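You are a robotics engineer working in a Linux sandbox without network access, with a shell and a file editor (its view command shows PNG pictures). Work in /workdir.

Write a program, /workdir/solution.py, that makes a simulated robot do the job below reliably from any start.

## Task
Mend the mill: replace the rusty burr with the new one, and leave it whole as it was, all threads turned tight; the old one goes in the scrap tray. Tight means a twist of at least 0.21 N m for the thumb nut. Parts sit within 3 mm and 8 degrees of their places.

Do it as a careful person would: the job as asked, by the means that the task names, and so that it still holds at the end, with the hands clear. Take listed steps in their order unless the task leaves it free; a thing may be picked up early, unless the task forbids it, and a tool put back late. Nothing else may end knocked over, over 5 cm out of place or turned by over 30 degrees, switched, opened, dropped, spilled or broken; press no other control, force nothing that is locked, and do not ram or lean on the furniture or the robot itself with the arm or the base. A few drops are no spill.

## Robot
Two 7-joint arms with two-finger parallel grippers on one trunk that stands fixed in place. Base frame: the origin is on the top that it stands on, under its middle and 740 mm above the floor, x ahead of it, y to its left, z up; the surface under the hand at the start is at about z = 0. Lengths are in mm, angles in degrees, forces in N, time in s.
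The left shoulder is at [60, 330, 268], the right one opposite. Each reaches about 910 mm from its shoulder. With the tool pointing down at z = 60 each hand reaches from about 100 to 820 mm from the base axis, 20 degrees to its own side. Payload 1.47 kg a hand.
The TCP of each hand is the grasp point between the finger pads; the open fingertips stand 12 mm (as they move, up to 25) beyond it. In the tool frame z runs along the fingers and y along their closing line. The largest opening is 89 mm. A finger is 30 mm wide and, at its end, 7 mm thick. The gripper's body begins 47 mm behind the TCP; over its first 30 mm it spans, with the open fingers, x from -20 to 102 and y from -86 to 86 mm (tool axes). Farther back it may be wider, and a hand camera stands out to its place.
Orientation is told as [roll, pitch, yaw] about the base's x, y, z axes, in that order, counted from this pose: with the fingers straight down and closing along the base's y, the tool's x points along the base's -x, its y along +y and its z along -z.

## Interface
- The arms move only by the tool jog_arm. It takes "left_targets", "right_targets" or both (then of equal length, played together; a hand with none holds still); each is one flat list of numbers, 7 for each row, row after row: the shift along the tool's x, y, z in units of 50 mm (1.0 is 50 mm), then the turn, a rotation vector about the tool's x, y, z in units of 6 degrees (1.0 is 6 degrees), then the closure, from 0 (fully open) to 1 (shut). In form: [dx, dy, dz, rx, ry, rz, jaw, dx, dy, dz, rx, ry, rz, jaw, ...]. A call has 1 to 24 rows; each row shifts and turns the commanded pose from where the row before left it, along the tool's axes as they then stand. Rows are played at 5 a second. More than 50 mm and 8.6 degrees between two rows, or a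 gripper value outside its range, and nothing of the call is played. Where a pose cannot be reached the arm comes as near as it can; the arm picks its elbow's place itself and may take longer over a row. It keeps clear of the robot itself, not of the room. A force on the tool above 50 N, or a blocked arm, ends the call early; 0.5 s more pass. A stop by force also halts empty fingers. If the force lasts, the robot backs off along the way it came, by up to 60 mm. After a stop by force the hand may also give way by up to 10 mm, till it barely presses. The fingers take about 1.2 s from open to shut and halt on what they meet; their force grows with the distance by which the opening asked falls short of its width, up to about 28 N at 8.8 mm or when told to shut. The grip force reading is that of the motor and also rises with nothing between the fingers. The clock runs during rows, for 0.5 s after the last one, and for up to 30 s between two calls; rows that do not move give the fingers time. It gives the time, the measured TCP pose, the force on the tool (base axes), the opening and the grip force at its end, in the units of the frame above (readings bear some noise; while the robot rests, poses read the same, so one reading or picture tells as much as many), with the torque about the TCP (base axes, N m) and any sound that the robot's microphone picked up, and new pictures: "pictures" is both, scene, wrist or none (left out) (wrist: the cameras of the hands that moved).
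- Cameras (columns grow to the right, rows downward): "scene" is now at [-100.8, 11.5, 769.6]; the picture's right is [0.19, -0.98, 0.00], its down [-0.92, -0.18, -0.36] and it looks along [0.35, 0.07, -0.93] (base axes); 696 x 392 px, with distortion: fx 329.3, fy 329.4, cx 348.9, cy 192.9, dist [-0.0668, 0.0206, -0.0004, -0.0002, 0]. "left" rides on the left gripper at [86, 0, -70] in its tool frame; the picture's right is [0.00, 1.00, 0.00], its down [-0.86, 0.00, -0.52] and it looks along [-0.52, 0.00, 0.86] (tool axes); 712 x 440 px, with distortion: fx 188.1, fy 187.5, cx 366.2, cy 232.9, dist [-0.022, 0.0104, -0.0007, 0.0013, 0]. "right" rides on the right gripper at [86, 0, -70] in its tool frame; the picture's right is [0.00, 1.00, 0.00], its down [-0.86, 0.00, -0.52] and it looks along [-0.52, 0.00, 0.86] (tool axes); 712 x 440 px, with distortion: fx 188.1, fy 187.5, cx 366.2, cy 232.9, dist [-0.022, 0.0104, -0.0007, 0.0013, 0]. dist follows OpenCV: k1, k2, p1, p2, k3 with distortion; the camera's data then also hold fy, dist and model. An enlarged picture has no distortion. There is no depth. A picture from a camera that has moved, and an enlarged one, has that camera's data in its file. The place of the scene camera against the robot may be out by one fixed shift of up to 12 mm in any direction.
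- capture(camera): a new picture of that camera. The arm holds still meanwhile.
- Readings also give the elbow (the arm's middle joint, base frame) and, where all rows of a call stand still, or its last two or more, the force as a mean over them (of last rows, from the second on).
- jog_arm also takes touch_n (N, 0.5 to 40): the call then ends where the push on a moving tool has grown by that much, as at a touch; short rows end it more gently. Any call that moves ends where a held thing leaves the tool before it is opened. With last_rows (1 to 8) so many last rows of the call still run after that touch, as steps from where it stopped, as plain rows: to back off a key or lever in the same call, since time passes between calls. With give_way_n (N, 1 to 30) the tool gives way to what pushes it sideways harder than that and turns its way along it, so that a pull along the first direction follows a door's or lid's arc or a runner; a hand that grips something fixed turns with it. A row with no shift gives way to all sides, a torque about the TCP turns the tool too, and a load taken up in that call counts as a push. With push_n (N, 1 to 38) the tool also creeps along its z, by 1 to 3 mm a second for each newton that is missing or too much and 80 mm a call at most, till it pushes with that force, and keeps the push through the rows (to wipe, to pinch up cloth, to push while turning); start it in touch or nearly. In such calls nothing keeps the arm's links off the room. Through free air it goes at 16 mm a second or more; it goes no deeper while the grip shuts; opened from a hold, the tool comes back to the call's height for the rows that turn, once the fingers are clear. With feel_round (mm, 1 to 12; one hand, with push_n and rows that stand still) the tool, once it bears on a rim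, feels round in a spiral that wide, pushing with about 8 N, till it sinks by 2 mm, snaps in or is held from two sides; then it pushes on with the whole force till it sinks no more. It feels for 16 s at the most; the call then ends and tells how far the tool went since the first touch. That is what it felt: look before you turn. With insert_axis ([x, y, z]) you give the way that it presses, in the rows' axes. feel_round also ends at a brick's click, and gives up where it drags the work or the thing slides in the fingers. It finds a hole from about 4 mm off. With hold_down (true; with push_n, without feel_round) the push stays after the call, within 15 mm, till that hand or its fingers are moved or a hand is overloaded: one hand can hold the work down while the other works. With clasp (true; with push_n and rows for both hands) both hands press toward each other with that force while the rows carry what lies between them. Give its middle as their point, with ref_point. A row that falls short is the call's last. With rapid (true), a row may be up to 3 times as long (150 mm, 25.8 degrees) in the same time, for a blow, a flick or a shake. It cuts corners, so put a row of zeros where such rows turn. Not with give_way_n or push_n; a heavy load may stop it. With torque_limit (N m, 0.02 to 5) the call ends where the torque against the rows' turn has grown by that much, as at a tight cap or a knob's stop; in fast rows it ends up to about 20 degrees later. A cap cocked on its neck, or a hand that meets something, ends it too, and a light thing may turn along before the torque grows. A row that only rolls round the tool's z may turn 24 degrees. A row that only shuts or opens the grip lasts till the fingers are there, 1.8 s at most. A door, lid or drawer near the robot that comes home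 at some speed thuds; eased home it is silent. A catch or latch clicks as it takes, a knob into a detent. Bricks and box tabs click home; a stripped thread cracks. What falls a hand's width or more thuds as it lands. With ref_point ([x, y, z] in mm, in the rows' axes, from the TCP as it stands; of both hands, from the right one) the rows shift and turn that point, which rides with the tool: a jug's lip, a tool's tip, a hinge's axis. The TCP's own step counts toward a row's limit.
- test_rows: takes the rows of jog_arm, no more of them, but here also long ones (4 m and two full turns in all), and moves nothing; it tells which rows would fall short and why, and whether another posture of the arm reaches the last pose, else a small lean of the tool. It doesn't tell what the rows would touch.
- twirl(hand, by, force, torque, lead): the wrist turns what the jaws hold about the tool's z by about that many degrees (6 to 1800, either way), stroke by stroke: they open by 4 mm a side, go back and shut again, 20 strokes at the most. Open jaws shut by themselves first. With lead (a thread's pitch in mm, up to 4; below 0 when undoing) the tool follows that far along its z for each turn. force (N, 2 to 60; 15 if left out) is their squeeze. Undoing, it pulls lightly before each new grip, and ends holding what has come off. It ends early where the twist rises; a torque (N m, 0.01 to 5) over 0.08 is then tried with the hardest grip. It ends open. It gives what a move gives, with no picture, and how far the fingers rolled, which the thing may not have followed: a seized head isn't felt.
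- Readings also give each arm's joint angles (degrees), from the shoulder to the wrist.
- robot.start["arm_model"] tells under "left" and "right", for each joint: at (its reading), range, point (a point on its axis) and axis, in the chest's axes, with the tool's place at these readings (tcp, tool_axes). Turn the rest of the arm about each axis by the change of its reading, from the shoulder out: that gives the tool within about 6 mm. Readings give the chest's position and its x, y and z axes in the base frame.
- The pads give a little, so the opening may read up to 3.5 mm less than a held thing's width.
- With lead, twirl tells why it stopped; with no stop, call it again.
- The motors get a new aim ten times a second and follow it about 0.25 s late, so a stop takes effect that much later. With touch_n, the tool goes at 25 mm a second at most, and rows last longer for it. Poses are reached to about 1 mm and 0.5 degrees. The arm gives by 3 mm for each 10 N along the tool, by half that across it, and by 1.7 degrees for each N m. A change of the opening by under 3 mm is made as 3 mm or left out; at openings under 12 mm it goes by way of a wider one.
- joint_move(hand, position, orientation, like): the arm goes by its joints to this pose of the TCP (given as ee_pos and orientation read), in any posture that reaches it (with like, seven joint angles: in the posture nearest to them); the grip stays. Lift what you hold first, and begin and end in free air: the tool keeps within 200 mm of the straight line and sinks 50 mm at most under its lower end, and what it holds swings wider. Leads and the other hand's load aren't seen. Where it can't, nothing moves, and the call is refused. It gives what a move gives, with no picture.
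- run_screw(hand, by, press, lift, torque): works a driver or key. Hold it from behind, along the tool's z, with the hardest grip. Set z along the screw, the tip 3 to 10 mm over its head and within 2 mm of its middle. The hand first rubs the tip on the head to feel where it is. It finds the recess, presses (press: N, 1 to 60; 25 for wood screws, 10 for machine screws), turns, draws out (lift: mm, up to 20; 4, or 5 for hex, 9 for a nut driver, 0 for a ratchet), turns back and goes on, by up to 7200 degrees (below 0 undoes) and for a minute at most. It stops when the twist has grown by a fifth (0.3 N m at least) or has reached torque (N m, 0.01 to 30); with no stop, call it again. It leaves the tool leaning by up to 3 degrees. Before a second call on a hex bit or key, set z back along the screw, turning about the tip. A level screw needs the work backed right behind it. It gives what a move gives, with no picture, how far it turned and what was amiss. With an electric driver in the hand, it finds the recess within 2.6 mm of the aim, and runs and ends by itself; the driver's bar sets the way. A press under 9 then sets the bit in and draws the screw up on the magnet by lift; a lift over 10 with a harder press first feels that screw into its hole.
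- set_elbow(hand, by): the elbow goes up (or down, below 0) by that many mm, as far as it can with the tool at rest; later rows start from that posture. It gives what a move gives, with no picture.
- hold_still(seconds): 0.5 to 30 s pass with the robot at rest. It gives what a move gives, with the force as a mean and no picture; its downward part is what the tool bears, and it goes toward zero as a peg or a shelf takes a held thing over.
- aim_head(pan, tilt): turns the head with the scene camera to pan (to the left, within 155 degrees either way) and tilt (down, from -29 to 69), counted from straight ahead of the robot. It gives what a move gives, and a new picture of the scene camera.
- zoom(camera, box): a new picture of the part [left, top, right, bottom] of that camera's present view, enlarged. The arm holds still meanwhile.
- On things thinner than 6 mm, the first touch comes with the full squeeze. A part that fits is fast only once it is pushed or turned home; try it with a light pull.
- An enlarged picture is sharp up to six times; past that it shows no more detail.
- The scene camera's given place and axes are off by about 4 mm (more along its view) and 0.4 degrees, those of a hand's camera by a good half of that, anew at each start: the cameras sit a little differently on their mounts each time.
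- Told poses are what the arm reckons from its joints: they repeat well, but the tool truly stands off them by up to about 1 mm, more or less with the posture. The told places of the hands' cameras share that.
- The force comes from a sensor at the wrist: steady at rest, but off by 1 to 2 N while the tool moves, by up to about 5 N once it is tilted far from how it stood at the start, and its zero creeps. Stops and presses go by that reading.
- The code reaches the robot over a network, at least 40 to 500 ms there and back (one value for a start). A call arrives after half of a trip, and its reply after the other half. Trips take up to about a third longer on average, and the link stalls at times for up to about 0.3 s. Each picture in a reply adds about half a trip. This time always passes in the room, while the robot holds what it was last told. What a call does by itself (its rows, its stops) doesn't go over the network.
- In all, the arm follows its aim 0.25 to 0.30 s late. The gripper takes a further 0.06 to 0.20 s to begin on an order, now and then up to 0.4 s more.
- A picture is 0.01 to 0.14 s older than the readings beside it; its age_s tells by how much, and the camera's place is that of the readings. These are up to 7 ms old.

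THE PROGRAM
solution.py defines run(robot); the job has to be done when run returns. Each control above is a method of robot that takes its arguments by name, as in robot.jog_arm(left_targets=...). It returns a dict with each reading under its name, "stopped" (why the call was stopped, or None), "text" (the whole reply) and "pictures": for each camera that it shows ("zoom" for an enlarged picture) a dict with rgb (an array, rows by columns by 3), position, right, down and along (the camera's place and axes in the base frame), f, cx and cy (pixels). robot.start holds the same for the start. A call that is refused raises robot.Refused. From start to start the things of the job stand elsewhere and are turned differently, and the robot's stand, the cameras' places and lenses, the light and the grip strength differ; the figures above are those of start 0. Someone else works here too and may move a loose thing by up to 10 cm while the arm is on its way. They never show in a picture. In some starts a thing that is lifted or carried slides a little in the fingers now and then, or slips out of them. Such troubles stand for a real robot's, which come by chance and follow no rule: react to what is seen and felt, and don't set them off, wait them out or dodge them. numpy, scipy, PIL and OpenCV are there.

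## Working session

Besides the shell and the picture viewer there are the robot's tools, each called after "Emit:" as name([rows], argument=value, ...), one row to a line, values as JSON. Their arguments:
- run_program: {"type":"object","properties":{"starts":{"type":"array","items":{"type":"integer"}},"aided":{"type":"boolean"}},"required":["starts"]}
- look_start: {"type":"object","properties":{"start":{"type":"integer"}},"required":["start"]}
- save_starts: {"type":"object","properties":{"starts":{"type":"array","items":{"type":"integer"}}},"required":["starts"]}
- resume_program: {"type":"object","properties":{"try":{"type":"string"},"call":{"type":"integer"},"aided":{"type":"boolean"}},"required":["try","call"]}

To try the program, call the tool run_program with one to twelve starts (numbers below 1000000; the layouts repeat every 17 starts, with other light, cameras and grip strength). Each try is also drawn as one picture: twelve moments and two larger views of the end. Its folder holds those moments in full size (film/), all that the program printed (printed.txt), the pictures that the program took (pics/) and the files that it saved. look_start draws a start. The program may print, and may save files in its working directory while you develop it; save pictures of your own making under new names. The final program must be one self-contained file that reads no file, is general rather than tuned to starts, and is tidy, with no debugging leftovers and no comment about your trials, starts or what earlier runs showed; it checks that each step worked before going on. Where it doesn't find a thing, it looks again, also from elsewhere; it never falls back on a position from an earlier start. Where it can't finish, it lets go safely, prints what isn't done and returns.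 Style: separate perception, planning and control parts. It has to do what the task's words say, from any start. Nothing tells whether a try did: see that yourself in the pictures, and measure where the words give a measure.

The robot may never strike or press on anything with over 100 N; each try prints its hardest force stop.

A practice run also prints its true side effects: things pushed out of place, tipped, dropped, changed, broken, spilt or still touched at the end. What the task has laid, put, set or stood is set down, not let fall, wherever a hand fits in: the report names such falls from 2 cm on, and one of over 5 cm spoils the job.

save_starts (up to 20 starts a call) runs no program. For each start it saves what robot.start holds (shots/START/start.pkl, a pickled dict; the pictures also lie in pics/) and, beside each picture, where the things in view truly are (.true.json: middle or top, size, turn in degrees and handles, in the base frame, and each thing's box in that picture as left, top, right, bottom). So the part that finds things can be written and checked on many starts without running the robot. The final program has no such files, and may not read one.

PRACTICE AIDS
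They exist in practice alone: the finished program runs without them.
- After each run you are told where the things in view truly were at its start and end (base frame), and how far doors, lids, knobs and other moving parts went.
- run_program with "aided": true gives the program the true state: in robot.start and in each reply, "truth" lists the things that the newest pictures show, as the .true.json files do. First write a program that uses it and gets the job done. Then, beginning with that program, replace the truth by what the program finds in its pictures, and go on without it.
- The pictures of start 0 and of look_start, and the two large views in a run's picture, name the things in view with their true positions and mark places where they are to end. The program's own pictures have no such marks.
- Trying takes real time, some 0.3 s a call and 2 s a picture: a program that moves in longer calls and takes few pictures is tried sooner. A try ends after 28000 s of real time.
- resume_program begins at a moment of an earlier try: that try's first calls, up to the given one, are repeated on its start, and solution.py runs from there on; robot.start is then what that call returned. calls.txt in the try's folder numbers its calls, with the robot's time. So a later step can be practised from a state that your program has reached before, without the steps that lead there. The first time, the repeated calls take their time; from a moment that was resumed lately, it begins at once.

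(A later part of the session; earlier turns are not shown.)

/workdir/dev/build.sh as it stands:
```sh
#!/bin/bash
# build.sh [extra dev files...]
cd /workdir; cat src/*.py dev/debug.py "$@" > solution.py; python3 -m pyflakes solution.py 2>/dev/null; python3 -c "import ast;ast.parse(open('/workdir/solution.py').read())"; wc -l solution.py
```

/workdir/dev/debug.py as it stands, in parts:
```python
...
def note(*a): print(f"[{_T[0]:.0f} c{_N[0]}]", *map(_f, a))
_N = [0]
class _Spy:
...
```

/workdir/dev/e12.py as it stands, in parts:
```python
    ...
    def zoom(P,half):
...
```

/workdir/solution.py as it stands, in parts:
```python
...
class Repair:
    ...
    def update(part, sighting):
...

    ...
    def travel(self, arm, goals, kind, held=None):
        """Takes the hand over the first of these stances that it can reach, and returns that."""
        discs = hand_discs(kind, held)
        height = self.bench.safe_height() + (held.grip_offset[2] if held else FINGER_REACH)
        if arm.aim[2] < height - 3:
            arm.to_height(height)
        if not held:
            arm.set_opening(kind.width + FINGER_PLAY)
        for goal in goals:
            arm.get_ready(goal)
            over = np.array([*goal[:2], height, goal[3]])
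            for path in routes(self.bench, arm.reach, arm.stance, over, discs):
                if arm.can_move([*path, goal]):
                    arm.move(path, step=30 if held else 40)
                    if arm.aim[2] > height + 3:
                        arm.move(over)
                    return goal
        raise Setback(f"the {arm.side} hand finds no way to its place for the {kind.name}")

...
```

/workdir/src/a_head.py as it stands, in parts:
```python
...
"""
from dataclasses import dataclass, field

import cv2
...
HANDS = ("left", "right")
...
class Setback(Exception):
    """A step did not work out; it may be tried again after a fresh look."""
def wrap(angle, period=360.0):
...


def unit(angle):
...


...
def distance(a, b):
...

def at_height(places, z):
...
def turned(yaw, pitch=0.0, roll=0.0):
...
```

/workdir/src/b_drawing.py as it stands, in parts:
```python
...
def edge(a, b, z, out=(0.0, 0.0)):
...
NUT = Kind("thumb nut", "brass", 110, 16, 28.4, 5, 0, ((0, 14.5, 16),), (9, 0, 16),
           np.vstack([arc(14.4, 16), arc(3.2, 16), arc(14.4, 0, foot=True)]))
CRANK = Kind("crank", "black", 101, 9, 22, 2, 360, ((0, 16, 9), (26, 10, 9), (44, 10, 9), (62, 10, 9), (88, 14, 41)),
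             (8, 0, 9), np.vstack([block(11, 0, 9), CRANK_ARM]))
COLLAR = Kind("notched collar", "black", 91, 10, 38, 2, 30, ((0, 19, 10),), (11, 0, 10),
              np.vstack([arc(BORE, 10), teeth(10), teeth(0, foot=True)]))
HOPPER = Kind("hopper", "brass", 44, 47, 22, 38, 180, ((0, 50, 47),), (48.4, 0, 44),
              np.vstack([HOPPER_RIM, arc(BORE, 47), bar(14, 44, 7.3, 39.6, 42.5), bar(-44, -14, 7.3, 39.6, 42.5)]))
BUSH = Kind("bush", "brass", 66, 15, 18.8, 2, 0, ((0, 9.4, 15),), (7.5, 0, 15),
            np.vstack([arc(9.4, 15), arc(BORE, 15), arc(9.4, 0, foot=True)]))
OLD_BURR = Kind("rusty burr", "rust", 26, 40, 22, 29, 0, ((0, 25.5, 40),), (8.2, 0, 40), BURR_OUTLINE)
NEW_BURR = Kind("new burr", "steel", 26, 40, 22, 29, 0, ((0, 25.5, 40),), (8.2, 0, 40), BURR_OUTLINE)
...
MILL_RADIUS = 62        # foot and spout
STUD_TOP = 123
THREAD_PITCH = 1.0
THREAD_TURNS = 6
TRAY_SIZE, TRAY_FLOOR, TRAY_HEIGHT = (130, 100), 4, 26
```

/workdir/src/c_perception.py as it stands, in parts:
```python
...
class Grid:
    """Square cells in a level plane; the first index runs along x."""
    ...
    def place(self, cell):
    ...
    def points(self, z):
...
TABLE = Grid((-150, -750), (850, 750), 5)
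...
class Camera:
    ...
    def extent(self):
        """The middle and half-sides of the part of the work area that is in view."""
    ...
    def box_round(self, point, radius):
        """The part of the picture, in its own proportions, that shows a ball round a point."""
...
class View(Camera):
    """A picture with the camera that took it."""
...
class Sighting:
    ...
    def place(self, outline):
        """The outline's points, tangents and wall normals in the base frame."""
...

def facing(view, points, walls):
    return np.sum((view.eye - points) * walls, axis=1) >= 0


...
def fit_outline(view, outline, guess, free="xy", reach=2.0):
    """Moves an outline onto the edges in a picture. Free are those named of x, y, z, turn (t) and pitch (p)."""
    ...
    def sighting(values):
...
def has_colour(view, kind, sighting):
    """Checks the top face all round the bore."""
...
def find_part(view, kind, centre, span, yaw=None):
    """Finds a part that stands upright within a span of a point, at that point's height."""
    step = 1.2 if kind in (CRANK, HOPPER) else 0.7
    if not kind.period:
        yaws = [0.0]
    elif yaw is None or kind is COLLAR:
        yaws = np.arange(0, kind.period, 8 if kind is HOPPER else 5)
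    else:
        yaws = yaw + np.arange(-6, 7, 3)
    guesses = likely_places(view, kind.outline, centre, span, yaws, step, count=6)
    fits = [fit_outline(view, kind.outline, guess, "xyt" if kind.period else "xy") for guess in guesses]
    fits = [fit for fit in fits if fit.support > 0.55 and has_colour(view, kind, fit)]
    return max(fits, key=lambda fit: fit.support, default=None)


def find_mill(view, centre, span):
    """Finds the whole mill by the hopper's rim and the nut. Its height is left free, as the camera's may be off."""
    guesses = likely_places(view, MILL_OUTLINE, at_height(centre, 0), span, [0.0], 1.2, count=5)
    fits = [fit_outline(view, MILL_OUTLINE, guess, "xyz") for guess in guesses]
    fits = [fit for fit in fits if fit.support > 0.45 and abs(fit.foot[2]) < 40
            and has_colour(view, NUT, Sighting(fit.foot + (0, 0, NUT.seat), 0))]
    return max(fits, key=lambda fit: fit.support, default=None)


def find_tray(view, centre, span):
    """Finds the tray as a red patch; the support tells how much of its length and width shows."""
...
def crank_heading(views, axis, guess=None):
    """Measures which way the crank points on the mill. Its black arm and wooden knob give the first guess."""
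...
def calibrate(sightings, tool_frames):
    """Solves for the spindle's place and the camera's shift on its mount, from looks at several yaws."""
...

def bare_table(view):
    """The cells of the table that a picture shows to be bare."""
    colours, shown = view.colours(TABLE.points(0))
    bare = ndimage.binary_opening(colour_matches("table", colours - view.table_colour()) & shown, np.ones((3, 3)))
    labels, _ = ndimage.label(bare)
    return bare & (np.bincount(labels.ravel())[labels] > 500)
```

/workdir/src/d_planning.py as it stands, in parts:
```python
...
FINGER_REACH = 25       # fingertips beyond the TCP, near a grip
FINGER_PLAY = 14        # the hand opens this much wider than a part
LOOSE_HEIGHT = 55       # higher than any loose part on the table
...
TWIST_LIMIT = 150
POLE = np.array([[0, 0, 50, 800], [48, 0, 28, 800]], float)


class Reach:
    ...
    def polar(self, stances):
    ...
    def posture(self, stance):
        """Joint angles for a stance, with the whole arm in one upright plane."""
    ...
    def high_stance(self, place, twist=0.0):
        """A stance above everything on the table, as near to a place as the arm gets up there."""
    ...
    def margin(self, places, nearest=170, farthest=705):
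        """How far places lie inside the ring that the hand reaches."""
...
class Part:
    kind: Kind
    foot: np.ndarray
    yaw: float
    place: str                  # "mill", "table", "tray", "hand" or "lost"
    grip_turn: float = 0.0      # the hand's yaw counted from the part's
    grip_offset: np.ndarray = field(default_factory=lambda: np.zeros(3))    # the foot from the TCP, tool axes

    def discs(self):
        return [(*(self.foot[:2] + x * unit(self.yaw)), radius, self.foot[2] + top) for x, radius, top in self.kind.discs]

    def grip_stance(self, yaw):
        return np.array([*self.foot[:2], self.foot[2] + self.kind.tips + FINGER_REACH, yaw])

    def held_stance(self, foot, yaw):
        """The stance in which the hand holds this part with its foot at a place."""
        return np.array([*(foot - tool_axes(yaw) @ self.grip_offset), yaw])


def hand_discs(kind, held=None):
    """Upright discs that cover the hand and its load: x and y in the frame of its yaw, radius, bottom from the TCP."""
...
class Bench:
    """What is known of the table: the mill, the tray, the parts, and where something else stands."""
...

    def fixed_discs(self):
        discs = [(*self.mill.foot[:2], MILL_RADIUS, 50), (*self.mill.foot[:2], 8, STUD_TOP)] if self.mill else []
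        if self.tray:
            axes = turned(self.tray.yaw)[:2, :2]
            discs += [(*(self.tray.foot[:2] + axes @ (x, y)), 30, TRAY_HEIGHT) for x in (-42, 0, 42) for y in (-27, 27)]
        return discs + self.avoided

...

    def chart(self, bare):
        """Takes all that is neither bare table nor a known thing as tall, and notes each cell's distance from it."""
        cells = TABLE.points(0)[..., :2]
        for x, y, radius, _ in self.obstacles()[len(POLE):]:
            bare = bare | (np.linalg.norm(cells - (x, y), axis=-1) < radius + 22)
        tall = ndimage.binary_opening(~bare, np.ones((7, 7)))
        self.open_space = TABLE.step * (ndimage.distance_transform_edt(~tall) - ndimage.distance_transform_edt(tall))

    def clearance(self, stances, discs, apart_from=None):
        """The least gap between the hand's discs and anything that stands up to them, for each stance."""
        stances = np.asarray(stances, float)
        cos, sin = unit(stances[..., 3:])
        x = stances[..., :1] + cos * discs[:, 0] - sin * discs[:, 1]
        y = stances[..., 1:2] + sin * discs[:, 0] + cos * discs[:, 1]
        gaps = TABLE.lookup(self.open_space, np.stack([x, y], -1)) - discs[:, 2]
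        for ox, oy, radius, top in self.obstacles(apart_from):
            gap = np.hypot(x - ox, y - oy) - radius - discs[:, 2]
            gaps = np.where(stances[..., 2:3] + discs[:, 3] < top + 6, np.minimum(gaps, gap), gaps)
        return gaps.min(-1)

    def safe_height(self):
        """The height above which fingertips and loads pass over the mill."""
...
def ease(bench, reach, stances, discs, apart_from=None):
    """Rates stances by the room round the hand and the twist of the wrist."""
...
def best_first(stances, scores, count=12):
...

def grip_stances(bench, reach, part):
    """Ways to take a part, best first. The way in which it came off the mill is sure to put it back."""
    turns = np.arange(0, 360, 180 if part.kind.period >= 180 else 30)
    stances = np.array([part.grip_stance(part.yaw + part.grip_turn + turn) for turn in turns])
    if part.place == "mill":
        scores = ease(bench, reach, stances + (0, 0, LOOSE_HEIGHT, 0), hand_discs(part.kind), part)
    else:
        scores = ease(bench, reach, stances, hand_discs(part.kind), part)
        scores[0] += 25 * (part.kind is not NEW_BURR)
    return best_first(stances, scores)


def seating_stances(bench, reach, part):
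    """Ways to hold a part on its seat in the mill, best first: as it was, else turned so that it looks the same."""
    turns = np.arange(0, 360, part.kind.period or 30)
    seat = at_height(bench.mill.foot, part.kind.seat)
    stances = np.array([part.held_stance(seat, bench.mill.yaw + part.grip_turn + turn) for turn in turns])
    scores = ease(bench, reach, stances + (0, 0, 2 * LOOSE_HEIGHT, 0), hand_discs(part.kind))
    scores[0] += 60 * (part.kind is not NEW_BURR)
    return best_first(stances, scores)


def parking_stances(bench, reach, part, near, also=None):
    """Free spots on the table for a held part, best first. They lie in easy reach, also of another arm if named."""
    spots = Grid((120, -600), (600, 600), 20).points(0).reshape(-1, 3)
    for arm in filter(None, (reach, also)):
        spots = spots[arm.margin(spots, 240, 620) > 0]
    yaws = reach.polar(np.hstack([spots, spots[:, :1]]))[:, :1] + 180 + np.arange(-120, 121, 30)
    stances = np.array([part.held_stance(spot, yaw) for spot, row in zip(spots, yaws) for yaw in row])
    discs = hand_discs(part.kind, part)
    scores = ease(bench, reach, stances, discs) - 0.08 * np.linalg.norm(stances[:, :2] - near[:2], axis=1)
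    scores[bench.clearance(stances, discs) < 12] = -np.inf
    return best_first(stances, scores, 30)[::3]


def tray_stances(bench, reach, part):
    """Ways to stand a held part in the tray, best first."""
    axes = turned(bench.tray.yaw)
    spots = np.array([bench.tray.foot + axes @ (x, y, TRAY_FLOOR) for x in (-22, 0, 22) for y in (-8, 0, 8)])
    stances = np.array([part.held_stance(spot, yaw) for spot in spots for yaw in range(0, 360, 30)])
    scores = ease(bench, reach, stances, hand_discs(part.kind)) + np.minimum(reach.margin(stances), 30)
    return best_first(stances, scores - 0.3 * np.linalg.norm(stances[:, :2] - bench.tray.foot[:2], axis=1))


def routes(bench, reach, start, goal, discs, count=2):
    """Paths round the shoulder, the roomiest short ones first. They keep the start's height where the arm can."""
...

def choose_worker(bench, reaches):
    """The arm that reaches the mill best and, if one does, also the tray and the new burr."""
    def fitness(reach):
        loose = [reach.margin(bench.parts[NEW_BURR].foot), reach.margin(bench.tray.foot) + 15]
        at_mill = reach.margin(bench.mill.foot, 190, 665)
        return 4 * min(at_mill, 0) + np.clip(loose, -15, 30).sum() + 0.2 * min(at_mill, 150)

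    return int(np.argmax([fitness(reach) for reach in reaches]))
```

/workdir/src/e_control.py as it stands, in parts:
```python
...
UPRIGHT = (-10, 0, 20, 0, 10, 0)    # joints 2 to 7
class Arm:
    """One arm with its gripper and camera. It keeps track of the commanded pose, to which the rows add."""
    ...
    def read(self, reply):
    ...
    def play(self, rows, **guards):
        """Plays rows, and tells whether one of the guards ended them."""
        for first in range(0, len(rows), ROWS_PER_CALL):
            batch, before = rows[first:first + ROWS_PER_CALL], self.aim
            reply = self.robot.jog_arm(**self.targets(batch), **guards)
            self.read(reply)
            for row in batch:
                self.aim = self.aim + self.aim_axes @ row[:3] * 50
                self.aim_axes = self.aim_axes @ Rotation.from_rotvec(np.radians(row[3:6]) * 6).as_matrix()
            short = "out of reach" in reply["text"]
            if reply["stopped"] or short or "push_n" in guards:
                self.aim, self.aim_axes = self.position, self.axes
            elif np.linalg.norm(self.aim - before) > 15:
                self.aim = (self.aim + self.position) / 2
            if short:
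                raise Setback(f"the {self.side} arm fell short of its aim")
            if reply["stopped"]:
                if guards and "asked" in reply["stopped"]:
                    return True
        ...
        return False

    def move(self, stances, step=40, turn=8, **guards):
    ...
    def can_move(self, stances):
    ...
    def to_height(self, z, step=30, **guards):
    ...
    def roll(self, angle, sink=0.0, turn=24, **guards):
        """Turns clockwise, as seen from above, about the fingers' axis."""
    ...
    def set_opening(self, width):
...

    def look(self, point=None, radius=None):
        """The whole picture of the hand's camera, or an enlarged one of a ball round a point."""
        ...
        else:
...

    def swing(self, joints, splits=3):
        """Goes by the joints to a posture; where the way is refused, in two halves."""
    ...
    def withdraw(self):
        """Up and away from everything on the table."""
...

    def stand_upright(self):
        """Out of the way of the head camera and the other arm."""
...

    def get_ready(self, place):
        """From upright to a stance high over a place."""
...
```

```bash
cd /workdir; cp -r src src_v1; python3 - <<'E'
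import re
p='src/d_planning.py'; s=open(p).read()
s=s.replace('''    place: str                  # "mill", "table", "tray", "hand" or "lost"
    grip_turn: float = 0.0      # the hand's yaw counted from the part's
    grip_offset: np.ndarray = field(default_factory=lambda: np.zeros(3))    # the foot from the TCP, tool axes
''','''    place: str                  # "mill" (on its seat), "spindle" (short of it), "table", "tray", "hand" or "lost"
    askew: bool = False         # it may sit badly in the fingers, and wants a new grip
    grip_turn: float = 0.0      # the hand's yaw counted from the part's
    grip_offset: np.ndarray = field(default_factory=lambda: np.zeros(3))    # the foot from the TCP, tool axes

    @property
    def loose(self):
        return self.place in ("table", "tray")
''')
a=s.index('    def fixed_discs(self):'); b=s.index('    def clearance(self')
s=s[:a]+'''    def held(self):
        return next((part for part in self.parts.values() if part.place == "hand"), None)

    def in_tray(self, places, margin=0.0):
        local = (np.asarray(places)[..., :2] - self.tray.foot[:2]) @ turned(self.tray.yaw)[:2, :2]
        return np.all(np.abs(local) < np.divide(TRAY_SIZE, 2) + margin, axis=-1)

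    def obstacles(self, apart_from=None):
        """Upright discs that cover all known things: x, y, radius and top."""
        discs = [(*self.mill.foot[:2], MILL_RADIUS, 50), (*self.mill.foot[:2], 8, STUD_TOP)]
        discs += [(x, y, 7, TRAY_HEIGHT) for x, y, _ in self.tray.place(TRAY_RIM)[0][::4]]
        for part in self.parts.values():
            if part is not apart_from and part.place not in ("hand", "lost"):
                discs += part.discs()
        return np.array([*POLE, *discs, *self.avoided])

    def chart(self, bare):
        """Takes all that is neither bare table nor a known thing as tall, and notes each cell's distance from it."""
        cells = TABLE.points(0)[..., :2]
        bare = bare | self.in_tray(cells)
        for x, y, radius, _ in self.obstacles()[len(POLE):]:
            bare |= np.linalg.norm(cells - (x, y), axis=-1) < radius + 22
        tall = ndimage.binary_opening(~bare, np.ones((7, 7)))
        self.open_space = TABLE.step * (ndimage.distance_transform_edt(~tall) - ndimage.distance_transform_edt(tall))

'''+s[b:]
s=s.replace('''    if part.place == "mill":
        scores = ease(bench, reach, stances + (0, 0, LOOSE_HEIGHT, 0), hand_discs(part.kind), part)
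    else:
        scores = ease(bench, reach, stances, hand_discs(part.kind), part)
        scores[0] += 25 * (part.kind is not NEW_BURR)
''','''    if part.loose:
        scores = ease(bench, reach, stances, hand_discs(part.kind), part)
        scores[0] += 25 * (part.kind is not NEW_BURR)
    else:
        scores = ease(bench, reach, stances + (0, 0, LOOSE_HEIGHT, 0), hand_discs(part.kind), part)
''')
s=s.replace('''    stances = np.array([part.held_stance(seat, bench.mill.yaw + part.grip_turn + turn) for turn in turns])
''','''    stances = np.array([part.held_stance(seat, bench.seat_yaw(part.kind) + part.grip_turn + turn) for turn in turns])
''')
s=s.replace('''    def in_tray(self''','''    def seat_yaw(self, kind):
        return self.mill.yaw + CRANK_LEAD * (kind is CRANK)

    def in_tray(self''')
a=s.index('def parking_stances'); b=s.index('def tray_stances')
s=s[:a]+'''def parking_stances(bench, reach, part, start, worker):
    """Free spots on the table for a held part, best first. They lie near the mill, in easy reach of the worker too."""
    spots = Grid((120, -600), (600, 600), 20).points(0).reshape(-1, 3)
    easy = (reach.margin(spots, 220, 620) > 0) & (worker.margin(spots, 220, 620) > 0)
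    spots = spots[easy & ~bench.in_tray(spots)]
    yaws = reach.polar(np.hstack([spots, spots[:, :1]]))[:, :1] + 180 + np.arange(-120, 121, 30)
    stances = np.array([part.held_stance(spot, yaw) for spot, row in zip(spots, yaws) for yaw in row])
    discs = hand_discs(part.kind, part)
    twisting = np.abs(reach.polar(stances)[:, 2] - reach.polar(start)[2])
    way = np.linalg.norm(stances[:, :2] - bench.mill.foot[:2], axis=1) + 0.4 * twisting
    scores = np.where(bench.clearance(stances, discs) > 12, ease(bench, reach, stances, discs) - 0.08 * way, -np.inf)
    return best_first(stances, scores, 30)[::3]


'''+s[b:]
a=s.index('def choose_worker')
s=s[:a]+'''def fitness(bench, reach, other):
    """Rates an arm as the worker: it has to reach the mill, clear of the other's shoulder, and should reach the rest."""
    at_mill = min(reach.margin(bench.mill.foot, 150, 665), distance(bench.mill.foot, other.shoulder) - 190)
    loose = [reach.margin(bench.parts[NEW_BURR].foot), reach.margin(bench.tray.foot) + 15]
    return 4 * min(at_mill, 0) + 0.2 * min(at_mill, 150) + np.clip(loose, -15, 30).sum()


'''
s=s.replace('''POLE = np.array([[0, 0, 50, 800], [48, 0, 28, 800]], float)
''','''CRANK_LEAD = 1.5        # the crank is seated this far anticlockwise, as the nut drags it back
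POLE = np.array([[0, 0, 50, 800], [48, 0, 28, 800]], float)     # the robot's trunk, as upright discs
''')
open(p,'w').write(s)

p='src/b_drawing.py'; s=open(p).read()
s=s.replace('''TRAY_SIZE, TRAY_FLOOR, TRAY_HEIGHT = (130, 100), 4, 26
''','''TRAY_SIZE, TRAY_FLOOR, TRAY_HEIGHT = (130, 100), 4, 26
TRAY_CORNERS = np.array([(1, 1), (-1, 1), (-1, -1), (1, -1), (1, 1)]) * np.subtract(TRAY_SIZE, 6) / 2
TRAY_RIM = np.vstack([edge(a, b, TRAY_HEIGHT) for a, b in zip(TRAY_CORNERS, TRAY_CORNERS[1:])])
''')
open(p,'w').write(s)

p='src/c_perception.py'; s=open(p).read()
s=s.replace('''def find_mill(view''','''def find_on_spindle(view, kind, axis, yaw, heights):
    """Measures how high a part sits on the spindle and how it is turned, from guesses at these heights."""
    free, pitch = {CRANK: ("ztp", 8)}.get(kind, ("zt" if kind.period else "z", 0))
    fits = [fit_outline(view, kind.outline, Sighting(at_height(axis, z), yaw + turn, pitch), free)
            for z in heights for turn in ((-8, 0, 8) if kind.period else (0,))]
    fits = [fit for fit in fits if fit.support > 0.4 and has_colour(view, kind, fit)]
    return max(fits, key=lambda fit: fit.support, default=None)


def find_mill(view''')
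open(p,'w').write(s)

p='src/e_control.py'; s=open(p).read()
a=s.index('    def stand_upright(self):'); b=s.index('    def get_ready')
s=s[:a]+'''    def stand_upright(self, facing=None):
        """Out of the way of the head camera and the other arm. The shoulder leaves most room where it faces."""
        if self.upright and (facing is None or distance(facing, self.reach.shoulder) > 330):
            return
        self.withdraw()
        joints = np.array([self.reach.posture(self.reach.high_stance(self.aim if facing is None else facing))[0], *UPRIGHT])
        if np.abs(joints - self.joints).max() > 12:
            self.swing(joints)
        self.upright = True

'''+s[b:]
s=s.replace('''    def look(self, point''','''    def rest(self, seconds=1.0):
        self.read(self.robot.hold_still(seconds=seconds))
        self.aim, self.aim_axes = self.position, self.axes

    def feel_in(self, force):
        """Feels round on a rim till what the hand holds sinks in, and pushes that home."""
        self.play([[0, 0, 0, 0, 0, 0, self.jaw]] * 12, push_n=force, feel_round=3)

    def look(self, point''')
open(p,'w').write(s)
E
cat > src/f_job.py <<'E'
# ----------------------------------------------------------------------------------------------------
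# The job
# ----------------------------------------------------------------------------------------------------

ATTEMPTS = 8
TILES = [(x, y, 20) for x in (270, 480) for y in (230, -230)] + [(270, 0, 20), (250, 480, 20), (250, -480, 20)]
NUT_FREE = NUT.seat + THREAD_TURNS * THREAD_PITCH      # height of the nut's foot where its thread takes
NUT_OPENING = 38
TIGHT = 0.3             # well over the twist that is asked for
HARDEST_TWIST = 0.5


class Repair:
    def __init__(self, robot):
        self.robot = robot
        self.arms = [Arm(robot, side) for side in HANDS]
        self.arm = self.worker = self.arms[0]       # the arm in use, and the one that works on the mill
        self.balks = Counter()                      # how often an arm has found no way to a thing
        self.bench = Bench()
        self.views = [View(picture) for picture in robot.start["pictures"].values()]    # of the whole table
        self.stroke = None                          # the yaws between which the worker can turn over the nut
        self.steps = [("find the mill, the tray and the new burr", self.survey), ("measure the mill", self.measure_mill)]
        for kind in (NUT, CRANK, COLLAR, HOPPER, BUSH):
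            self.steps.append((f"take off the {kind.name}", partial(self.bring, kind, "table")))
        self.steps.append(("put the rusty burr in the tray", partial(self.bring, OLD_BURR, "tray")))
        for kind in (NEW_BURR, BUSH, HOPPER, COLLAR, CRANK):
            self.steps.append((f"put on the {kind.name}", partial(self.bring, kind, "mill")))
        self.steps += [("screw the thumb nut tight", self.fasten), ("check the tray", self.check_tray)]

    # Looking --------------------------------------------------------------------------------------

    def overviews(self):
        """Ever more enlarged pictures of the table: from the head, then from each hand at several places."""
        for arm in self.arms:
            arm.stand_upright()
        whole = View(self.robot.aim_head(pan=0, tilt=69)["pictures"]["scene"])
        yield whole
        for tile in TILES:
            yield View(self.robot.zoom(camera="scene", box=whole.box_round(tile, 185))["pictures"]["zoom"])
        for arm in self.arms:
            for tile in TILES:
                if arm.reach.margin(tile, 120, 560) > 0:
                    self.use(arm, tile)
                    arm.go_high(tile)
                    yield arm.look(tile, 185)

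    def survey(self):
        """Finds the mill, the tray and the new burr, and charts the table."""
        bench, burr = self.bench, None
        bench.mill = bench.tray = None
        for view in self.overviews():
            self.views.append(view)
            if view.dist is None:
                bench.mill = better(bench.mill, find_mill(view, *view.extent()))
                bench.tray = better(bench.tray, find_tray(view, *view.extent()))
                burr = better(burr, find_part(view, NEW_BURR, *view.extent()))
            if len(self.views) > 5 and bench.mill and bench.tray and burr:
                note("survey", bench.mill, bench.tray, burr)
                bench.parts[NEW_BURR] = Part(NEW_BURR, burr.foot, 0.0, "table")
                bench.avoided = [(*bench.mill.foot[:2], 105, 142)]
                return bench.chart(self.views)
        raise Setback("not all things are to be seen")

    def measure_mill(self):
        """Chooses the worker, and measures the spindle's place, the crank's heading and the camera's place on the hand."""
        bench = self.bench
        arm = self.worker = max(self.arms, key=lambda arm: fitness(bench, arm.reach, self.other(arm).reach)
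                                - 300 * self.balks[arm.side, NUT])
        self.use(arm, bench.mill.foot)
        arm.go_high(bench.mill.foot)
        self.views.append(arm.look())
        bench.chart(self.views)
        self.go_over_mill()
        mill = find_mill(arm.look(at_height(bench.mill.foot, 100), 120), bench.mill.foot, 50)
        if not mill:
            self.survey()
            raise Setback("the mill is not where it was seen")
        bench.mill = mill
        self.go_over_mill()
        self.stroke = self.free_stroke()
        looks = []
        for yaw in np.linspace(*self.stroke, 4):
            self.turn_to(yaw)
            view = arm.look(at_height(mill.foot, 108), 100)
            looks.append((view, find_mill(view, mill.foot, 12), arm.axes))
        looks = [look for look in looks if look[1]]
        if len(looks) < 3:
            raise Setback("the mill is not seen from enough sides")
        views, sightings, frames = zip(*looks)
        axis, shift, miss = calibrate(sightings, frames)
        for view, axes in zip(views, frames):
            view.eye += axes @ shift
        heading = crank_heading(views, axis)
        note("mill", arm.side, axis, shift, miss, heading, [s.support for s in sightings], self.stroke)
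        if miss > 0.8 or heading is None:
            raise Setback("the looks at the mill do not agree")
        arm.camera_shift = arm.camera_shift + shift
        bench.mill, bench.avoided = Sighting(axis, heading), []
        for kind in (OLD_BURR, BUSH, HOPPER, COLLAR, CRANK, NUT):
            bench.parts[kind] = Part(kind, at_height(axis, kind.seat), heading, "mill")
        bench.chart(self.views)

    def spot(self, view, part, centre, span):
        """Looks for a loose part in a picture, on the table or on the tray's floor, and notes its place."""
        found = find_part(view, part.kind, at_height(centre, 0), span)
        if found and self.bench.in_tray(found.foot):
            found = find_part(view, part.kind, at_height(found.foot, TRAY_FLOOR), 12) or found
        note("spot", part.kind.name, found and (found.foot, found.foot - part.foot, found.yaw - part.yaw, found.support))
        if found and distance(found.foot, self.bench.mill.foot) > 45:
            part.update(found)
            part.place = "tray" if self.bench.in_tray(found.foot) else "table"
            return True
        return False

    def spot_on_spindle(self, part):
        kind, axis = part.kind, self.bench.mill.foot
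        view = self.arm.look(at_height(axis, 95), 90)
        found = find_on_spindle(view, kind, axis, part.yaw, np.arange(kind.seat, STUD_TOP, 3))
        note("on spindle", kind.name, found)
        if found:
            part.update(found)
            part.place = "spindle"
        return bool(found)

    def search(self, part):
        """Looks for a part that is not where it was: round that place from several sides, then all over the table."""
        arm, bench, kind = self.arm, self.bench, part.kind
        for twist in (0, 90, -90):
            self.go_over(arm, part.foot, kind, twist)
            if distance(part.foot, bench.mill.foot) < 20 and self.spot_on_spindle(part):
                return
            if self.spot(arm.look(at_height(part.foot, 20), 150), part, part.foot, 140):
                return
        for view in self.overviews():
            if view.dist is None and self.spot(view, part, *view.extent()):
                return
        raise Setback(f"the {kind.name} is nowhere to be seen")

    def look_between_fingers(self, part):
        kind = part.kind
        view = self.arm.look(part.foot + (0, 0, kind.top / 2), 75 if kind in (HOPPER, CRANK) else 40)
        found = find_part(view, kind, part.foot, 6, part.yaw)
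        note("between", kind.name, found and (self.arm.axes.T @ (found.foot - part.foot), found.yaw - part.yaw, found.support))
        if found:
            part.update(found)
        return bool(found)

    def look_at_tray(self):
        """Finds the tray anew from above, and tells whether it is still where it was."""
        bench = self.bench
        before = bench.tray.foot
        tray = find_tray(self.arm.look(before, 170), before, 130)
        note("tray", tray)
        if not tray:
            raise Setback("the tray is not to be seen")
        bench.tray = tray
        return tray.support > 0.85 and distance(tray.foot, before) < 30

    # Moving about ---------------------------------------------------------------------------------

    def other(self, arm):
        return self.arms[1 - self.arms.index(arm)]

    def use(self, arm, place):
        self.other(arm).stand_upright(facing=place)
        self.arm = arm

    def arm_for(self, place, kind):
        """The worker, unless the other arm gets to a place better."""
        return max(self.arms, key=lambda arm: min(arm.reach.margin(place), 0) + 5 * (arm is self.worker)
                   - 50 * self.balks[arm.side, kind])

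    def travel(self, arm, goals, kind):
        """Takes the hand over the first of these stances that it can reach, and returns that."""
        held = self.bench.held()
        discs = hand_discs(kind, held)
        height = self.bench.safe_height() + (held.grip_offset[2] if held else FINGER_REACH)
        for goal in goals:
            self.use(arm, goal)
            arm.get_ready(goal)
            if arm.aim[2] < height - 3:
                arm.to_height(height)
            if not held:
                arm.set_opening(kind.width + FINGER_PLAY)
            over = np.array([*goal[:2], height, goal[3]])
            for path in routes(self.bench, arm.reach, arm.stance, over, discs):
                if arm.can_move([*path, [*goal[:2], min(goal[2], height), goal[3]]]):
                    arm.move(path, step=28 if held else 40)
                    if arm.aim[2] > height + 3:
                        arm.move(over)
                    return goal
        self.balks[arm.side, kind] += 1
        raise Setback(f"the {arm.side} hand finds no way to its place for the {kind.name}")

    def go_over(self, arm, place, kind, twist=0):
        self.travel(arm, viewing_stances(self.bench, arm.reach, place, twist), kind)

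    def go_over_mill(self):
        self.go_over(self.worker, self.bench.mill.foot, NUT)

    def turn_to(self, yaw):
        """Rolls the working hand to a yaw within its stroke."""
        middle = np.mean(self.stroke)
        self.worker.roll(wrap(self.worker.yaw - middle) - wrap(yaw - middle))

    def free_stroke(self):
        """The least and greatest yaw to which the hand can roll from here, both at this height and down at the nut."""
        arm = self.worker
        twist, ends = arm.reach.polar(arm.stance)[2], []
        for sense in (-1, 1):
            for turn in np.arange(125 - sense * twist, -1, -20):
                sweep = np.array([arm.stance + (0, 0, 0, sense * t) for t in np.linspace(0, turn, 9)])
                low = sweep[::-1] + (0, 0, NUT.seat + NUT.tips + FINGER_REACH - arm.aim[2], 0)
                if self.bench.clearance(sweep, hand_discs(NUT)[:3]).min() > -10 and arm.can_move([*sweep, *low]):
                    break
            ends.append(arm.yaw + sense * max(turn, 0))
        if ends[1] - ends[0] < 60:
            self.balks[arm.side, NUT] += 1
            raise Setback(f"the {arm.side} hand has no room to turn over the mill")
        return ends[0], ends[0] + (ends[1] - ends[0]) // 30 * 30

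    # Handling -------------------------------------------------------------------------------------

    def bring(self, kind, place):
        """Takes a part from wherever it is to the table, the tray or its seat in the mill."""
        part = self.bench.parts[kind]
        for _ in range(10):
            if part.place == place:
                return
            if part.place == "lost":
                self.search(part)
            elif part.place == "mill" and kind is NUT:
                self.unscrew(part)
            elif part.place != "hand":
                self.pick_up(part)
            elif place == "mill" and self.arm is self.worker and not part.askew:
                self.seat(part)
            elif place == "tray" and self.arm is self.arm_for(self.bench.tray.foot, kind):
                self.scrap(part)
            else:
                self.park(part, self.arm_for(self.bench.tray.foot, kind) if place == "tray" else self.worker)
        raise Setback(f"the {kind.name} does not get to its place")

    def grip(self, kind):
        self.arm.set_opening(0)
        if abs(self.arm.opening - kind.width) > 2:
            raise Setback(f"the fingers did not meet the {kind.name}")

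    def reach_for(self, arm, part):
        """Brings the open fingers round a part. A loose one is looked for again from above."""
        kind, bench = part.kind, self.bench
        stance = self.travel(arm, grip_stances(bench, arm.reach, part), kind)
        for _ in range(3 * part.loose):
            expected = part.foot
            if not self.spot(arm.look(part.foot + (0, 0, 20), 140), part, part.foot, 125):
                part.place = "lost"
                raise Setback(f"the {kind.name} is not where it was")
            stance = self.travel(arm, grip_stances(bench, arm.reach, part), kind)
            if distance(expected, part.foot) < 30:
                break
        clear = max(LOOSE_HEIGHT + FINGER_REACH, stance[2] + 20) if part.loose else STUD_TOP + 8 + FINGER_REACH
        if arm.move([*stance[:2], clear, stance[3]], touch_n=12 * part.loose) or arm.move(stance, step=5, touch_n=4):
            raise Setback(f"the fingers touched something over the {kind.name}")

    def pick_up(self, part):
        kind, bench = part.kind, self.bench
        arm = self.worker
        if part.loose:
            to_tray = kind is OLD_BURR and self.arm_for(bench.tray.foot, kind).reach.margin(part.foot) > 0
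            arm = self.arm_for(bench.tray.foot if to_tray else part.foot, kind)
        self.reach_for(arm, part)
        if part.loose and not (self.look_between_fingers(part) and distance(part.foot, arm.position) < 4):
            raise Setback(f"the {kind.name} is not between the fingers")
        self.grip(kind)
        if part.loose:
            self.look_between_fingers(part)
        self.lift(part)

    def lift(self, part):
        arm, source = self.arm, part.place
        part.grip_offset = arm.axes.T @ (part.foot - arm.position)
        part.grip_turn = wrap(arm.yaw - part.yaw)
        on_spindle, part.place, part.askew = not part.loose, "hand", source == "spindle"
        note("lift", part.kind.name, part.grip_offset, part.grip_turn)
        if on_spindle:
            self.draw_off(part)

    def draw_off(self, part):
        """Lifts a held part clear of the spindle. Where it sticks, it is wriggled; failing that, left for a new grip."""
        arm = self.arm
        for turn in (4, -8, 4, 0):
            if not arm.to_height(STUD_TOP + 4 + part.grip_offset[2], step=5, touch_n=10):
                return
            note("sticks", arm.position, arm.force)
            arm.to_height(arm.aim[2] - 3)
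            arm.roll(turn, turn=2)
        arm.to_height(part.kind.seat + part.grip_offset[2] - 2, step=4, touch_n=6)
        self.release(part, "spindle", arm.position[2] - part.grip_offset[2])
        raise Setback(f"the {part.kind.name} sticks on the spindle")

    def release(self, part, place, z):
        arm = self.arm
        part.foot = at_height(arm.position + arm.axes @ part.grip_offset, z)
        if place in ("mill", "spindle"):
            part.foot = at_height(self.bench.mill.foot, z)
        part.yaw, part.place = arm.yaw - part.grip_turn, place
        arm.set_opening(part.kind.width + FINGER_PLAY)

    def set_down(self, part, stance, place):
        """Lowers a held part till it stands, and lets go."""
        arm, level = self.arm, TRAY_FLOOR * (place == "tray")
        force = 8 if part.kind is CRANK else 3
        touched = (arm.move(stance + (0, 0, LOOSE_HEIGHT + 20 * (part.kind is CRANK), 0))
                   or arm.move(stance + (0, 0, 6, 0), step=5, touch_n=force + 1)
                   or arm.move(stance - (0, 0, 6, 0), step=2, touch_n=force))
        note("set down", part.kind.name, stance, touched, arm.position[2] - stance[2])
        if not touched or arm.position[2] > stance[2] + 10:
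            self.bench.avoided.append((*stance[:2], 40, LOOSE_HEIGHT))
            raise Setback(f"the {part.kind.name} did not come to stand")
        self.release(part, place, level)

    def park(self, part, taker):
        arm = self.arm
        spots = parking_stances(self.bench, arm.reach, part, arm.stance, taker.reach)
        self.set_down(part, self.travel(arm, spots, part.kind), "table")

    def scrap(self, part):
        arm, bench = self.arm, self.bench
        for _ in range(4):
            self.travel(arm, tray_stances(bench, arm.reach, part), part.kind)
            if self.look_at_tray():
                break
        self.set_down(part, self.travel(arm, tray_stances(bench, arm.reach, part), part.kind), "tray")

    def seat(self, part):
        """Puts a held part over the spindle and down on its seat; the nut, on the start of its thread."""
        arm, bench, kind = self.arm, self.bench, part.kind
        rest = NUT_FREE if kind is NUT else kind.seat
        stance = self.travel(arm, seating_stances(bench, arm.reach, part), kind) + (0, 0, rest - kind.seat, 0)
        touched = (arm.move(stance + (0, 0, STUD_TOP + 4 - rest, 0), step=5)
                   or arm.move(stance + (0, 0, 7, 0), step=4, touch_n=6) or arm.move(stance - (0, 0, 4, 0), step=2, touch_n=4))
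        note("seat", kind.name, touched, arm.position - stance[:3], arm.force)
        for _ in range(2):
            if touched and arm.position[2] > stance[2] + 2 and kind is not NUT:
                arm.feel_in(force=8)
                note("felt", arm.position - stance[:3], arm.force)
        if not touched or arm.position[2] > stance[2] + 2:
            part.askew = True
            self.draw_off(part)
            raise Setback(f"the {kind.name} did not go down on its seat")
        self.release(part, "mill", rest)
        if kind in (HOPPER, COLLAR):
            self.align(part)

    def align(self, part):
        """Checks which way a part on its seat is turned, and turns it right if need be."""
        arm, kind = self.arm, part.kind
        for _ in range(3):
            view = arm.look(part.foot + (0, 0, kind.top), 75 if kind is HOPPER else 40)
            found = find_on_spindle(view, kind, part.foot, part.yaw, [kind.seat])
            error = wrap(found.yaw - self.bench.mill.yaw, kind.period) if found else 0
            note("align", kind.name, found, error)
            if abs(error) < 3:
                return
            self.grip(kind)
            arm.roll(error if kind is COLLAR else wrap(arm.yaw - part.grip_turn - self.bench.mill.yaw, 180), turn=3)
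            arm.set_opening(kind.width + FINGER_PLAY)

    def check_tray(self):
        """Makes sure that the rusty burr is still in the tray."""
        part = self.bench.parts[OLD_BURR]
        if part.place == "tray":
            arm = self.arm_for(part.foot, OLD_BURR)
            self.go_over(arm, part.foot, OLD_BURR)
            self.look_at_tray()
            if not self.spot(arm.look(part.foot + (0, 0, 20), 140), part, part.foot, 125):
                part.place = "lost"
        self.bring(OLD_BURR, "tray")

    # The nut --------------------------------------------------------------------------------------

    def twist_nut(self, start, angle, press=0.0, **how):
        """Grips the nut at a yaw and turns it clockwise, following its thread. Tells whether it came up tight."""
        arm, nut = self.worker, self.bench.parts[NUT]
        arm.set_opening(NUT_OPENING)
        self.turn_to(start)
        arm.move(nut.grip_stance(arm.yaw))
        self.grip(NUT)
        sink = np.clip(angle / 360 * THREAD_PITCH, nut.foot[2] - NUT_FREE - 0.5, nut.foot[2] - NUT.seat)
        tight = arm.roll(angle, sink=sink + press, **how)
        done = wrap(start - arm.yaw - angle / 2) + angle / 2
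        nut.foot[2] = np.clip(nut.foot[2] - done / 360 * THREAD_PITCH, NUT.seat, NUT_FREE)
        note("twist", done, tight, (nut.foot[2] - NUT.seat) * 360, arm.opening, arm.force)
        return tight

    def unscrew(self, nut):
        arm, (low, high) = self.worker, self.stroke
        self.reach_for(arm, nut)
        for _ in range(int(360 * (THREAD_TURNS + 4) / (high - low))):
            free = nut.foot[2] + (high - low - 60) / 360 * THREAD_PITCH > NUT_FREE
            self.twist_nut(low, low - high)
            before = arm.position
            if free and not arm.to_height(arm.aim[2] + 4, step=1, touch_n=5):
                nut.foot += arm.position - before
                return self.lift(nut)
        raise Setback("the thumb nut does not come off")

    def screw_down(self, nut):
        """Runs the nut down till the twist rises, then turns it as hard as the fingers hold."""
        low, high = self.stroke
        for _ in range(int(360 * (THREAD_TURNS + 3) / (high - low))):
            left = (nut.foot[2] - NUT.seat) / THREAD_PITCH * 360
            if self.twist_nut(high, high - low, press=0.5 * (nut.foot[2] == NUT_FREE),
                              turn=6 if left < high - low + 120 else 24, torque_limit=TIGHT):
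                break
        else:
            raise Setback("the thumb nut does not come up tight")
        for _ in range(2):
            self.twist_nut((low + high) / 2 + 30, 60, turn=3, torque_limit=HARDEST_TWIST)
        self.worker.set_opening(NUT.width + FINGER_PLAY)

    def turn_crank(self):
        """Shuts the fingers on the crank's arm where that ought to lie."""
        arm, mill = self.worker, self.bench.mill
        heading = self.bench.seat_yaw(CRANK)
        stances = np.array([[*(mill.foot[:2] + 50 * unit(heading)), CRANK.seat - 3 + FINGER_REACH, heading + turn]
                            for turn in (0, 180)])
        stance = self.travel(arm, sorted(stances, key=lambda stance: abs(arm.reach.polar(stance)[2])), NUT)
        if arm.move(stance, step=5, touch_n=4):
            raise Setback("the fingers touched something over the crank")
        arm.set_opening(0)
        arm.set_opening(NUT.width + FINGER_PLAY)

    def fasten(self):
        """Screws the nut on, and checks that it is down and that the crank points as it did."""
        arm, mill, nut = self.worker, self.bench.mill, self.bench.parts[NUT]
        if nut.place == "mill":
            self.reach_for(arm, nut)
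        self.bring(NUT, "mill")
        self.screw_down(nut)
        self.go_over_mill()
        views = []
        for yaw in np.linspace(*self.stroke, 3):
            self.turn_to(yaw)
            views.append(arm.look(at_height(mill.foot, 108), 100))
        found = [find_on_spindle(view, NUT, mill.foot, 0, np.arange(NUT.seat, NUT_FREE + 1, 2)) for view in views]
        heading = crank_heading(views, mill.foot, mill.yaw)
        note("fastened", [f and (f.foot[2], f.support) for f in found], heading and heading - mill.yaw)
        if not any(found) or heading is None:
            raise Setback("the thumb nut and the crank are not to be seen")
        nut.foot[2] = max(np.median([sighting.foot[2] for sighting in found if sighting]), NUT.seat)
        if nut.foot[2] > NUT.seat + 1.2:
            self.bring(NUT, "table")
            raise Setback("the thumb nut came up tight before it was down")
        if abs(heading - mill.yaw) > 2.5:
            nut.foot[2] = NUT.seat
            self.reach_for(arm, nut)
            self.twist_nut(self.stroke[0], -min(np.ptp(self.stroke), 150), turn=6)
            arm.set_opening(NUT.width + FINGER_PLAY)
            self.turn_crank()
            raise Setback("the crank had turned")

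    # The whole ------------------------------------------------------------------------------------

    def recover(self):
        """After a setback: finds out whether the hand still holds its part, and takes the hand up into free air."""
        arm, part = self.arm, self.bench.held()
        arm.rest()
        if part and arm.opening < part.kind.width - 3.5:
            part.foot, part.place = arm.position + arm.axes @ part.grip_offset, "lost"
            note("lost", part.kind.name, part.foot)
        elif part:
            if distance(arm.position, self.bench.mill.foot) < 10:
                self.draw_off(part)
            return
        if not arm.upright:
            if arm.jaw == 1:
                arm.set_opening(arm.opening + FINGER_PLAY)
            arm.to_height(max(arm.aim[2], STUD_TOP + 25 + FINGER_REACH))

    def persist(self, step):
        """Does a step, trying again after each setback, and tells whether it was done."""
        for attempt in range(ATTEMPTS):
            try:
                if attempt:
                    self.recover()
                step()
                return True
            except Setback as setback:
                print("Setback:", setback)
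        return False

    def clear_away(self):
        if self.bench.held():
            self.park(self.bench.held(), self.arm)
        self.arm.to_height(max(self.arm.aim[2], STUD_TOP + 25 + FINGER_REACH)) if not self.arm.upright else None
        self.arm.withdraw()

    def do(self):
        while self.steps and self.persist(self.steps[0][1]):
            self.steps.pop(0)
            checkpoint(self)
        self.persist(self.clear_away)
        print("Not done: " + "; ".join(name for name, _ in self.steps) if self.steps else "The mill is mended.")


def run(robot):
    Repair(robot).do()
E
python3 - <<'E'
p='/workdir/src/a_head.py'; s=open(p).read()
s=s.replace("from dataclasses import dataclass, field\n","from collections import Counter\nfrom dataclasses import dataclass, field\nfrom functools import partial\n")
open(p,'w').write(s)
p='/workdir/src/c_perception.py'; s=open(p).read()
s=s.replace('''def facing(view''','''def better(*sightings):
    return max(filter(None, sightings), key=lambda sighting: sighting.support, default=None)


def facing(view''')
s=s.replace('''    fits = [fit for fit in fits if fit.support > 0.55 and has_colour(view, kind, fit)]
    return max(fits, key=lambda fit: fit.support, default=None)''','''    return better(*(fit for fit in fits if fit.support > 0.55 and has_colour(view, kind, fit)))''')
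s=s.replace('''    fits = [fit for fit in fits if fit.support > 0.4 and has_colour(view, kind, fit)]
    return max(fits, key=lambda fit: fit.support, default=None)''','''    return better(*(fit for fit in fits if fit.support > 0.4 and has_colour(view, kind, fit)))''')
s=s.replace('''    fits = [fit for fit in fits if fit.support > 0.45 and abs(fit.foot[2]) < 40
            and has_colour(view, NUT, Sighting(fit.foot + (0, 0, NUT.seat), 0))]
    return max(fits, key=lambda fit: fit.support, default=None)''','''    return better(*(fit for fit in fits if fit.support > 0.45 and abs(fit.foot[2]) < 40
                    and has_colour(view, NUT, Sighting(fit.foot + (0, 0, NUT.seat), 0))))''')
s=s.replace('''def bare_table(view):
''','''@cache
def bare_table(view):
''')
open(p,'w').write(s)
p='/workdir/src/a_head.py'; s=open(p).read()
s=s.replace("from functools import partial","from functools import cache, partial")
open(p,'w').write(s)
p='/workdir/src/d_planning.py'; s=open(p).read()
s=s.replace('''    def chart(self, bare):''','''    def chart(self, views):''')
s=s.replace('''        bare = bare | self.in_tray(cells)
''','''        bare = np.any([bare_table(view) for view in views], axis=0) | self.in_tray(cells)
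''')
s=s.replace('''    def discs(self):
''','''    def update(self, sighting):
        self.foot = sighting.foot
        if self.kind.period:
            self.yaw += wrap(sighting.yaw - self.yaw, self.kind.period)

    def discs(self):
''')
s=s.replace('''def grip_stances(''','''def viewing_stances(bench, reach, place, twist):
    """Ways to hold the hand over a place, or as near as it gets, best first: with room, and near a twist."""
    azimuth, radius, _ = reach.polar([*place[:2], 0, 0])
    twists = np.arange(-135, 136, 15)
    stances = reach.stances([(azimuth, np.clip(radius, 150, 665), t) for t in twists], bench.safe_height() + FINGER_REACH)
    return best_first(stances, ease(bench, reach, stances, hand_discs(NUT)) - 0.1 * np.abs(twists - twist), len(twists))


def grip_stances(''')
s=s.replace("def parking_stances(bench, reach, part, start, worker):","def parking_stances(bench, reach, part, start, taker):")
s=s.replace("in easy reach of the worker too","in easy reach of the next taker too").replace("(worker.margin(spots","(taker.margin(spots")
open(p,'w').write(s)
p='/workdir/src/e_control.py'; s=open(p).read()
s=s.replace('''        """Plays rows, and tells whether one of the guards ended them."""
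''','''        """Plays rows, and tells whether one of the guards ended them."""
        guards = {name: limit for name, limit in guards.items() if limit}
''')
s+='''    def go_high(self, place):
        """From anywhere to a stance high over a place."""
        self.withdraw()
        self.swing(self.reach.posture(self.reach.high_stance(place)))
        self.upright = False


'''
a=s.index('    def get_ready'); b=s.index('    def go_high')
s=s[:a]+s[b:]
open(p,'w').write(s)
p='/workdir/src/f_job.py'; s=open(p).read()
s=s.replace('''            arm.get_ready(goal)
''','''            if arm.upright:
                arm.go_high(goal)
''')
open(p,'w').write(s)
E
cat >> dev/debug.py <<'E'

import pickle as _pk, sys as _sys, types as _ty, io as _io
_KINDS = {k.name: k for k in (NUT, CRANK, COLLAR, HOPPER, BUSH, OLD_BURR, NEW_BURR)}
_CLS = {c.__name__: c for c in (Arm, Reach, Part, Bench, Sighting, Camera, View)}
def _enc(o):
    if isinstance(o, Kind): return ("__kind", o.name)
    if type(o).__name__ in _CLS: return ("__obj", type(o).__name__, {k: _enc(v) for k, v in vars(o).items() if k != "robot"})
    if isinstance(o, dict): return ("__dict", type(o) is Counter, [(_enc(k), _enc(v)) for k, v in o.items()])
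    if isinstance(o, (list, tuple)): return ("__seq", isinstance(o, tuple), [_enc(v) for v in o])
    return o
def _dec(o):
    if not isinstance(o, tuple): return o
    if o[0] == "__kind": return _KINDS[o[1]]
    if o[0] == "__obj":
        x = object.__new__(_CLS[o[1]]); x.__dict__.update({k: _dec(v) for k, v in o[2].items()}); return x
    if o[0] == "__dict":
        d = {_dec(k): _dec(v) for k, v in o[2]}; return Counter(d) if o[1] else d
    s = [_dec(v) for v in o[2]]; return tuple(s) if o[1] else s
def checkpoint(job):
    st = dict(arms=job.arms, arm=job.arms.index(job.arm), worker=job.arms.index(job.worker), balks=job.balks, bench=job.bench,
              stroke=job.stroke, left=len(job.steps), n=_N[0])
    _pk.dump(_enc(st), open(f"state_{_N[0]}.pkl", "wb"))
    note("== next:", job.steps[0][0] if job.steps else "end")
def restored(robot, blob):
    st = _dec(_pk.loads(blob)); robot = _Spy(robot); _N[0] = st["n"]
    class R: start = dict(pictures={})
    A = Arm.__init__; Arm.__init__ = lambda *a: None
    job = Repair(R); Arm.__init__ = A
    job.robot, job.arms = robot, st["arms"]
    for a in job.arms: a.robot = robot
    job.arm, job.worker = job.arms[st["arm"]], job.arms[st["worker"]]
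    job.balks, job.bench, job.stroke = st["balks"], st["bench"], st["stroke"]
    job.steps = job.steps[len(job.steps) - st["left"]:]
    return job
_persist = Repair.persist
def _p(self, step):
    def s():
        try: step()
        except Setback: raise
        except Exception:
            import traceback; traceback.print_exc(); raise
    return _persist(self, s)
Repair.persist = _p
E
cat > dev/resume.sh <<'E'
#!/bin/bash
# resume.sh runs/X/state_N.pkl [extra.py defining go(job)]
cd /workdir; python3 - "$@" <<'P'
import sys,base64,zlib
b=base64.b85encode(zlib.compress(open(sys.argv[1],'rb').read())).decode()
x=open(sys.argv[2]).read() if len(sys.argv)>2 else 'def go(job): job.do()\n'
open('/tmp/res.py','w').write(f"import base64,zlib\n_B={b!r}\n{x}\ndef run(robot): go(restored(robot, zlib.decompress(base64.b85decode(_B))))\n")
P
dev/build.sh /tmp/res.py
E
chmod +x dev/resume.sh; dev/build.sh; python3 --version; python3 -c "import pyflakes"
```

```text
1441 solution.py
Python 3.13.15Traceback (most recent call last):
  File "<string>", line 1, in <module>
    import pyflakes
ModuleNotFoundError: No module named 'pyflakes'
```

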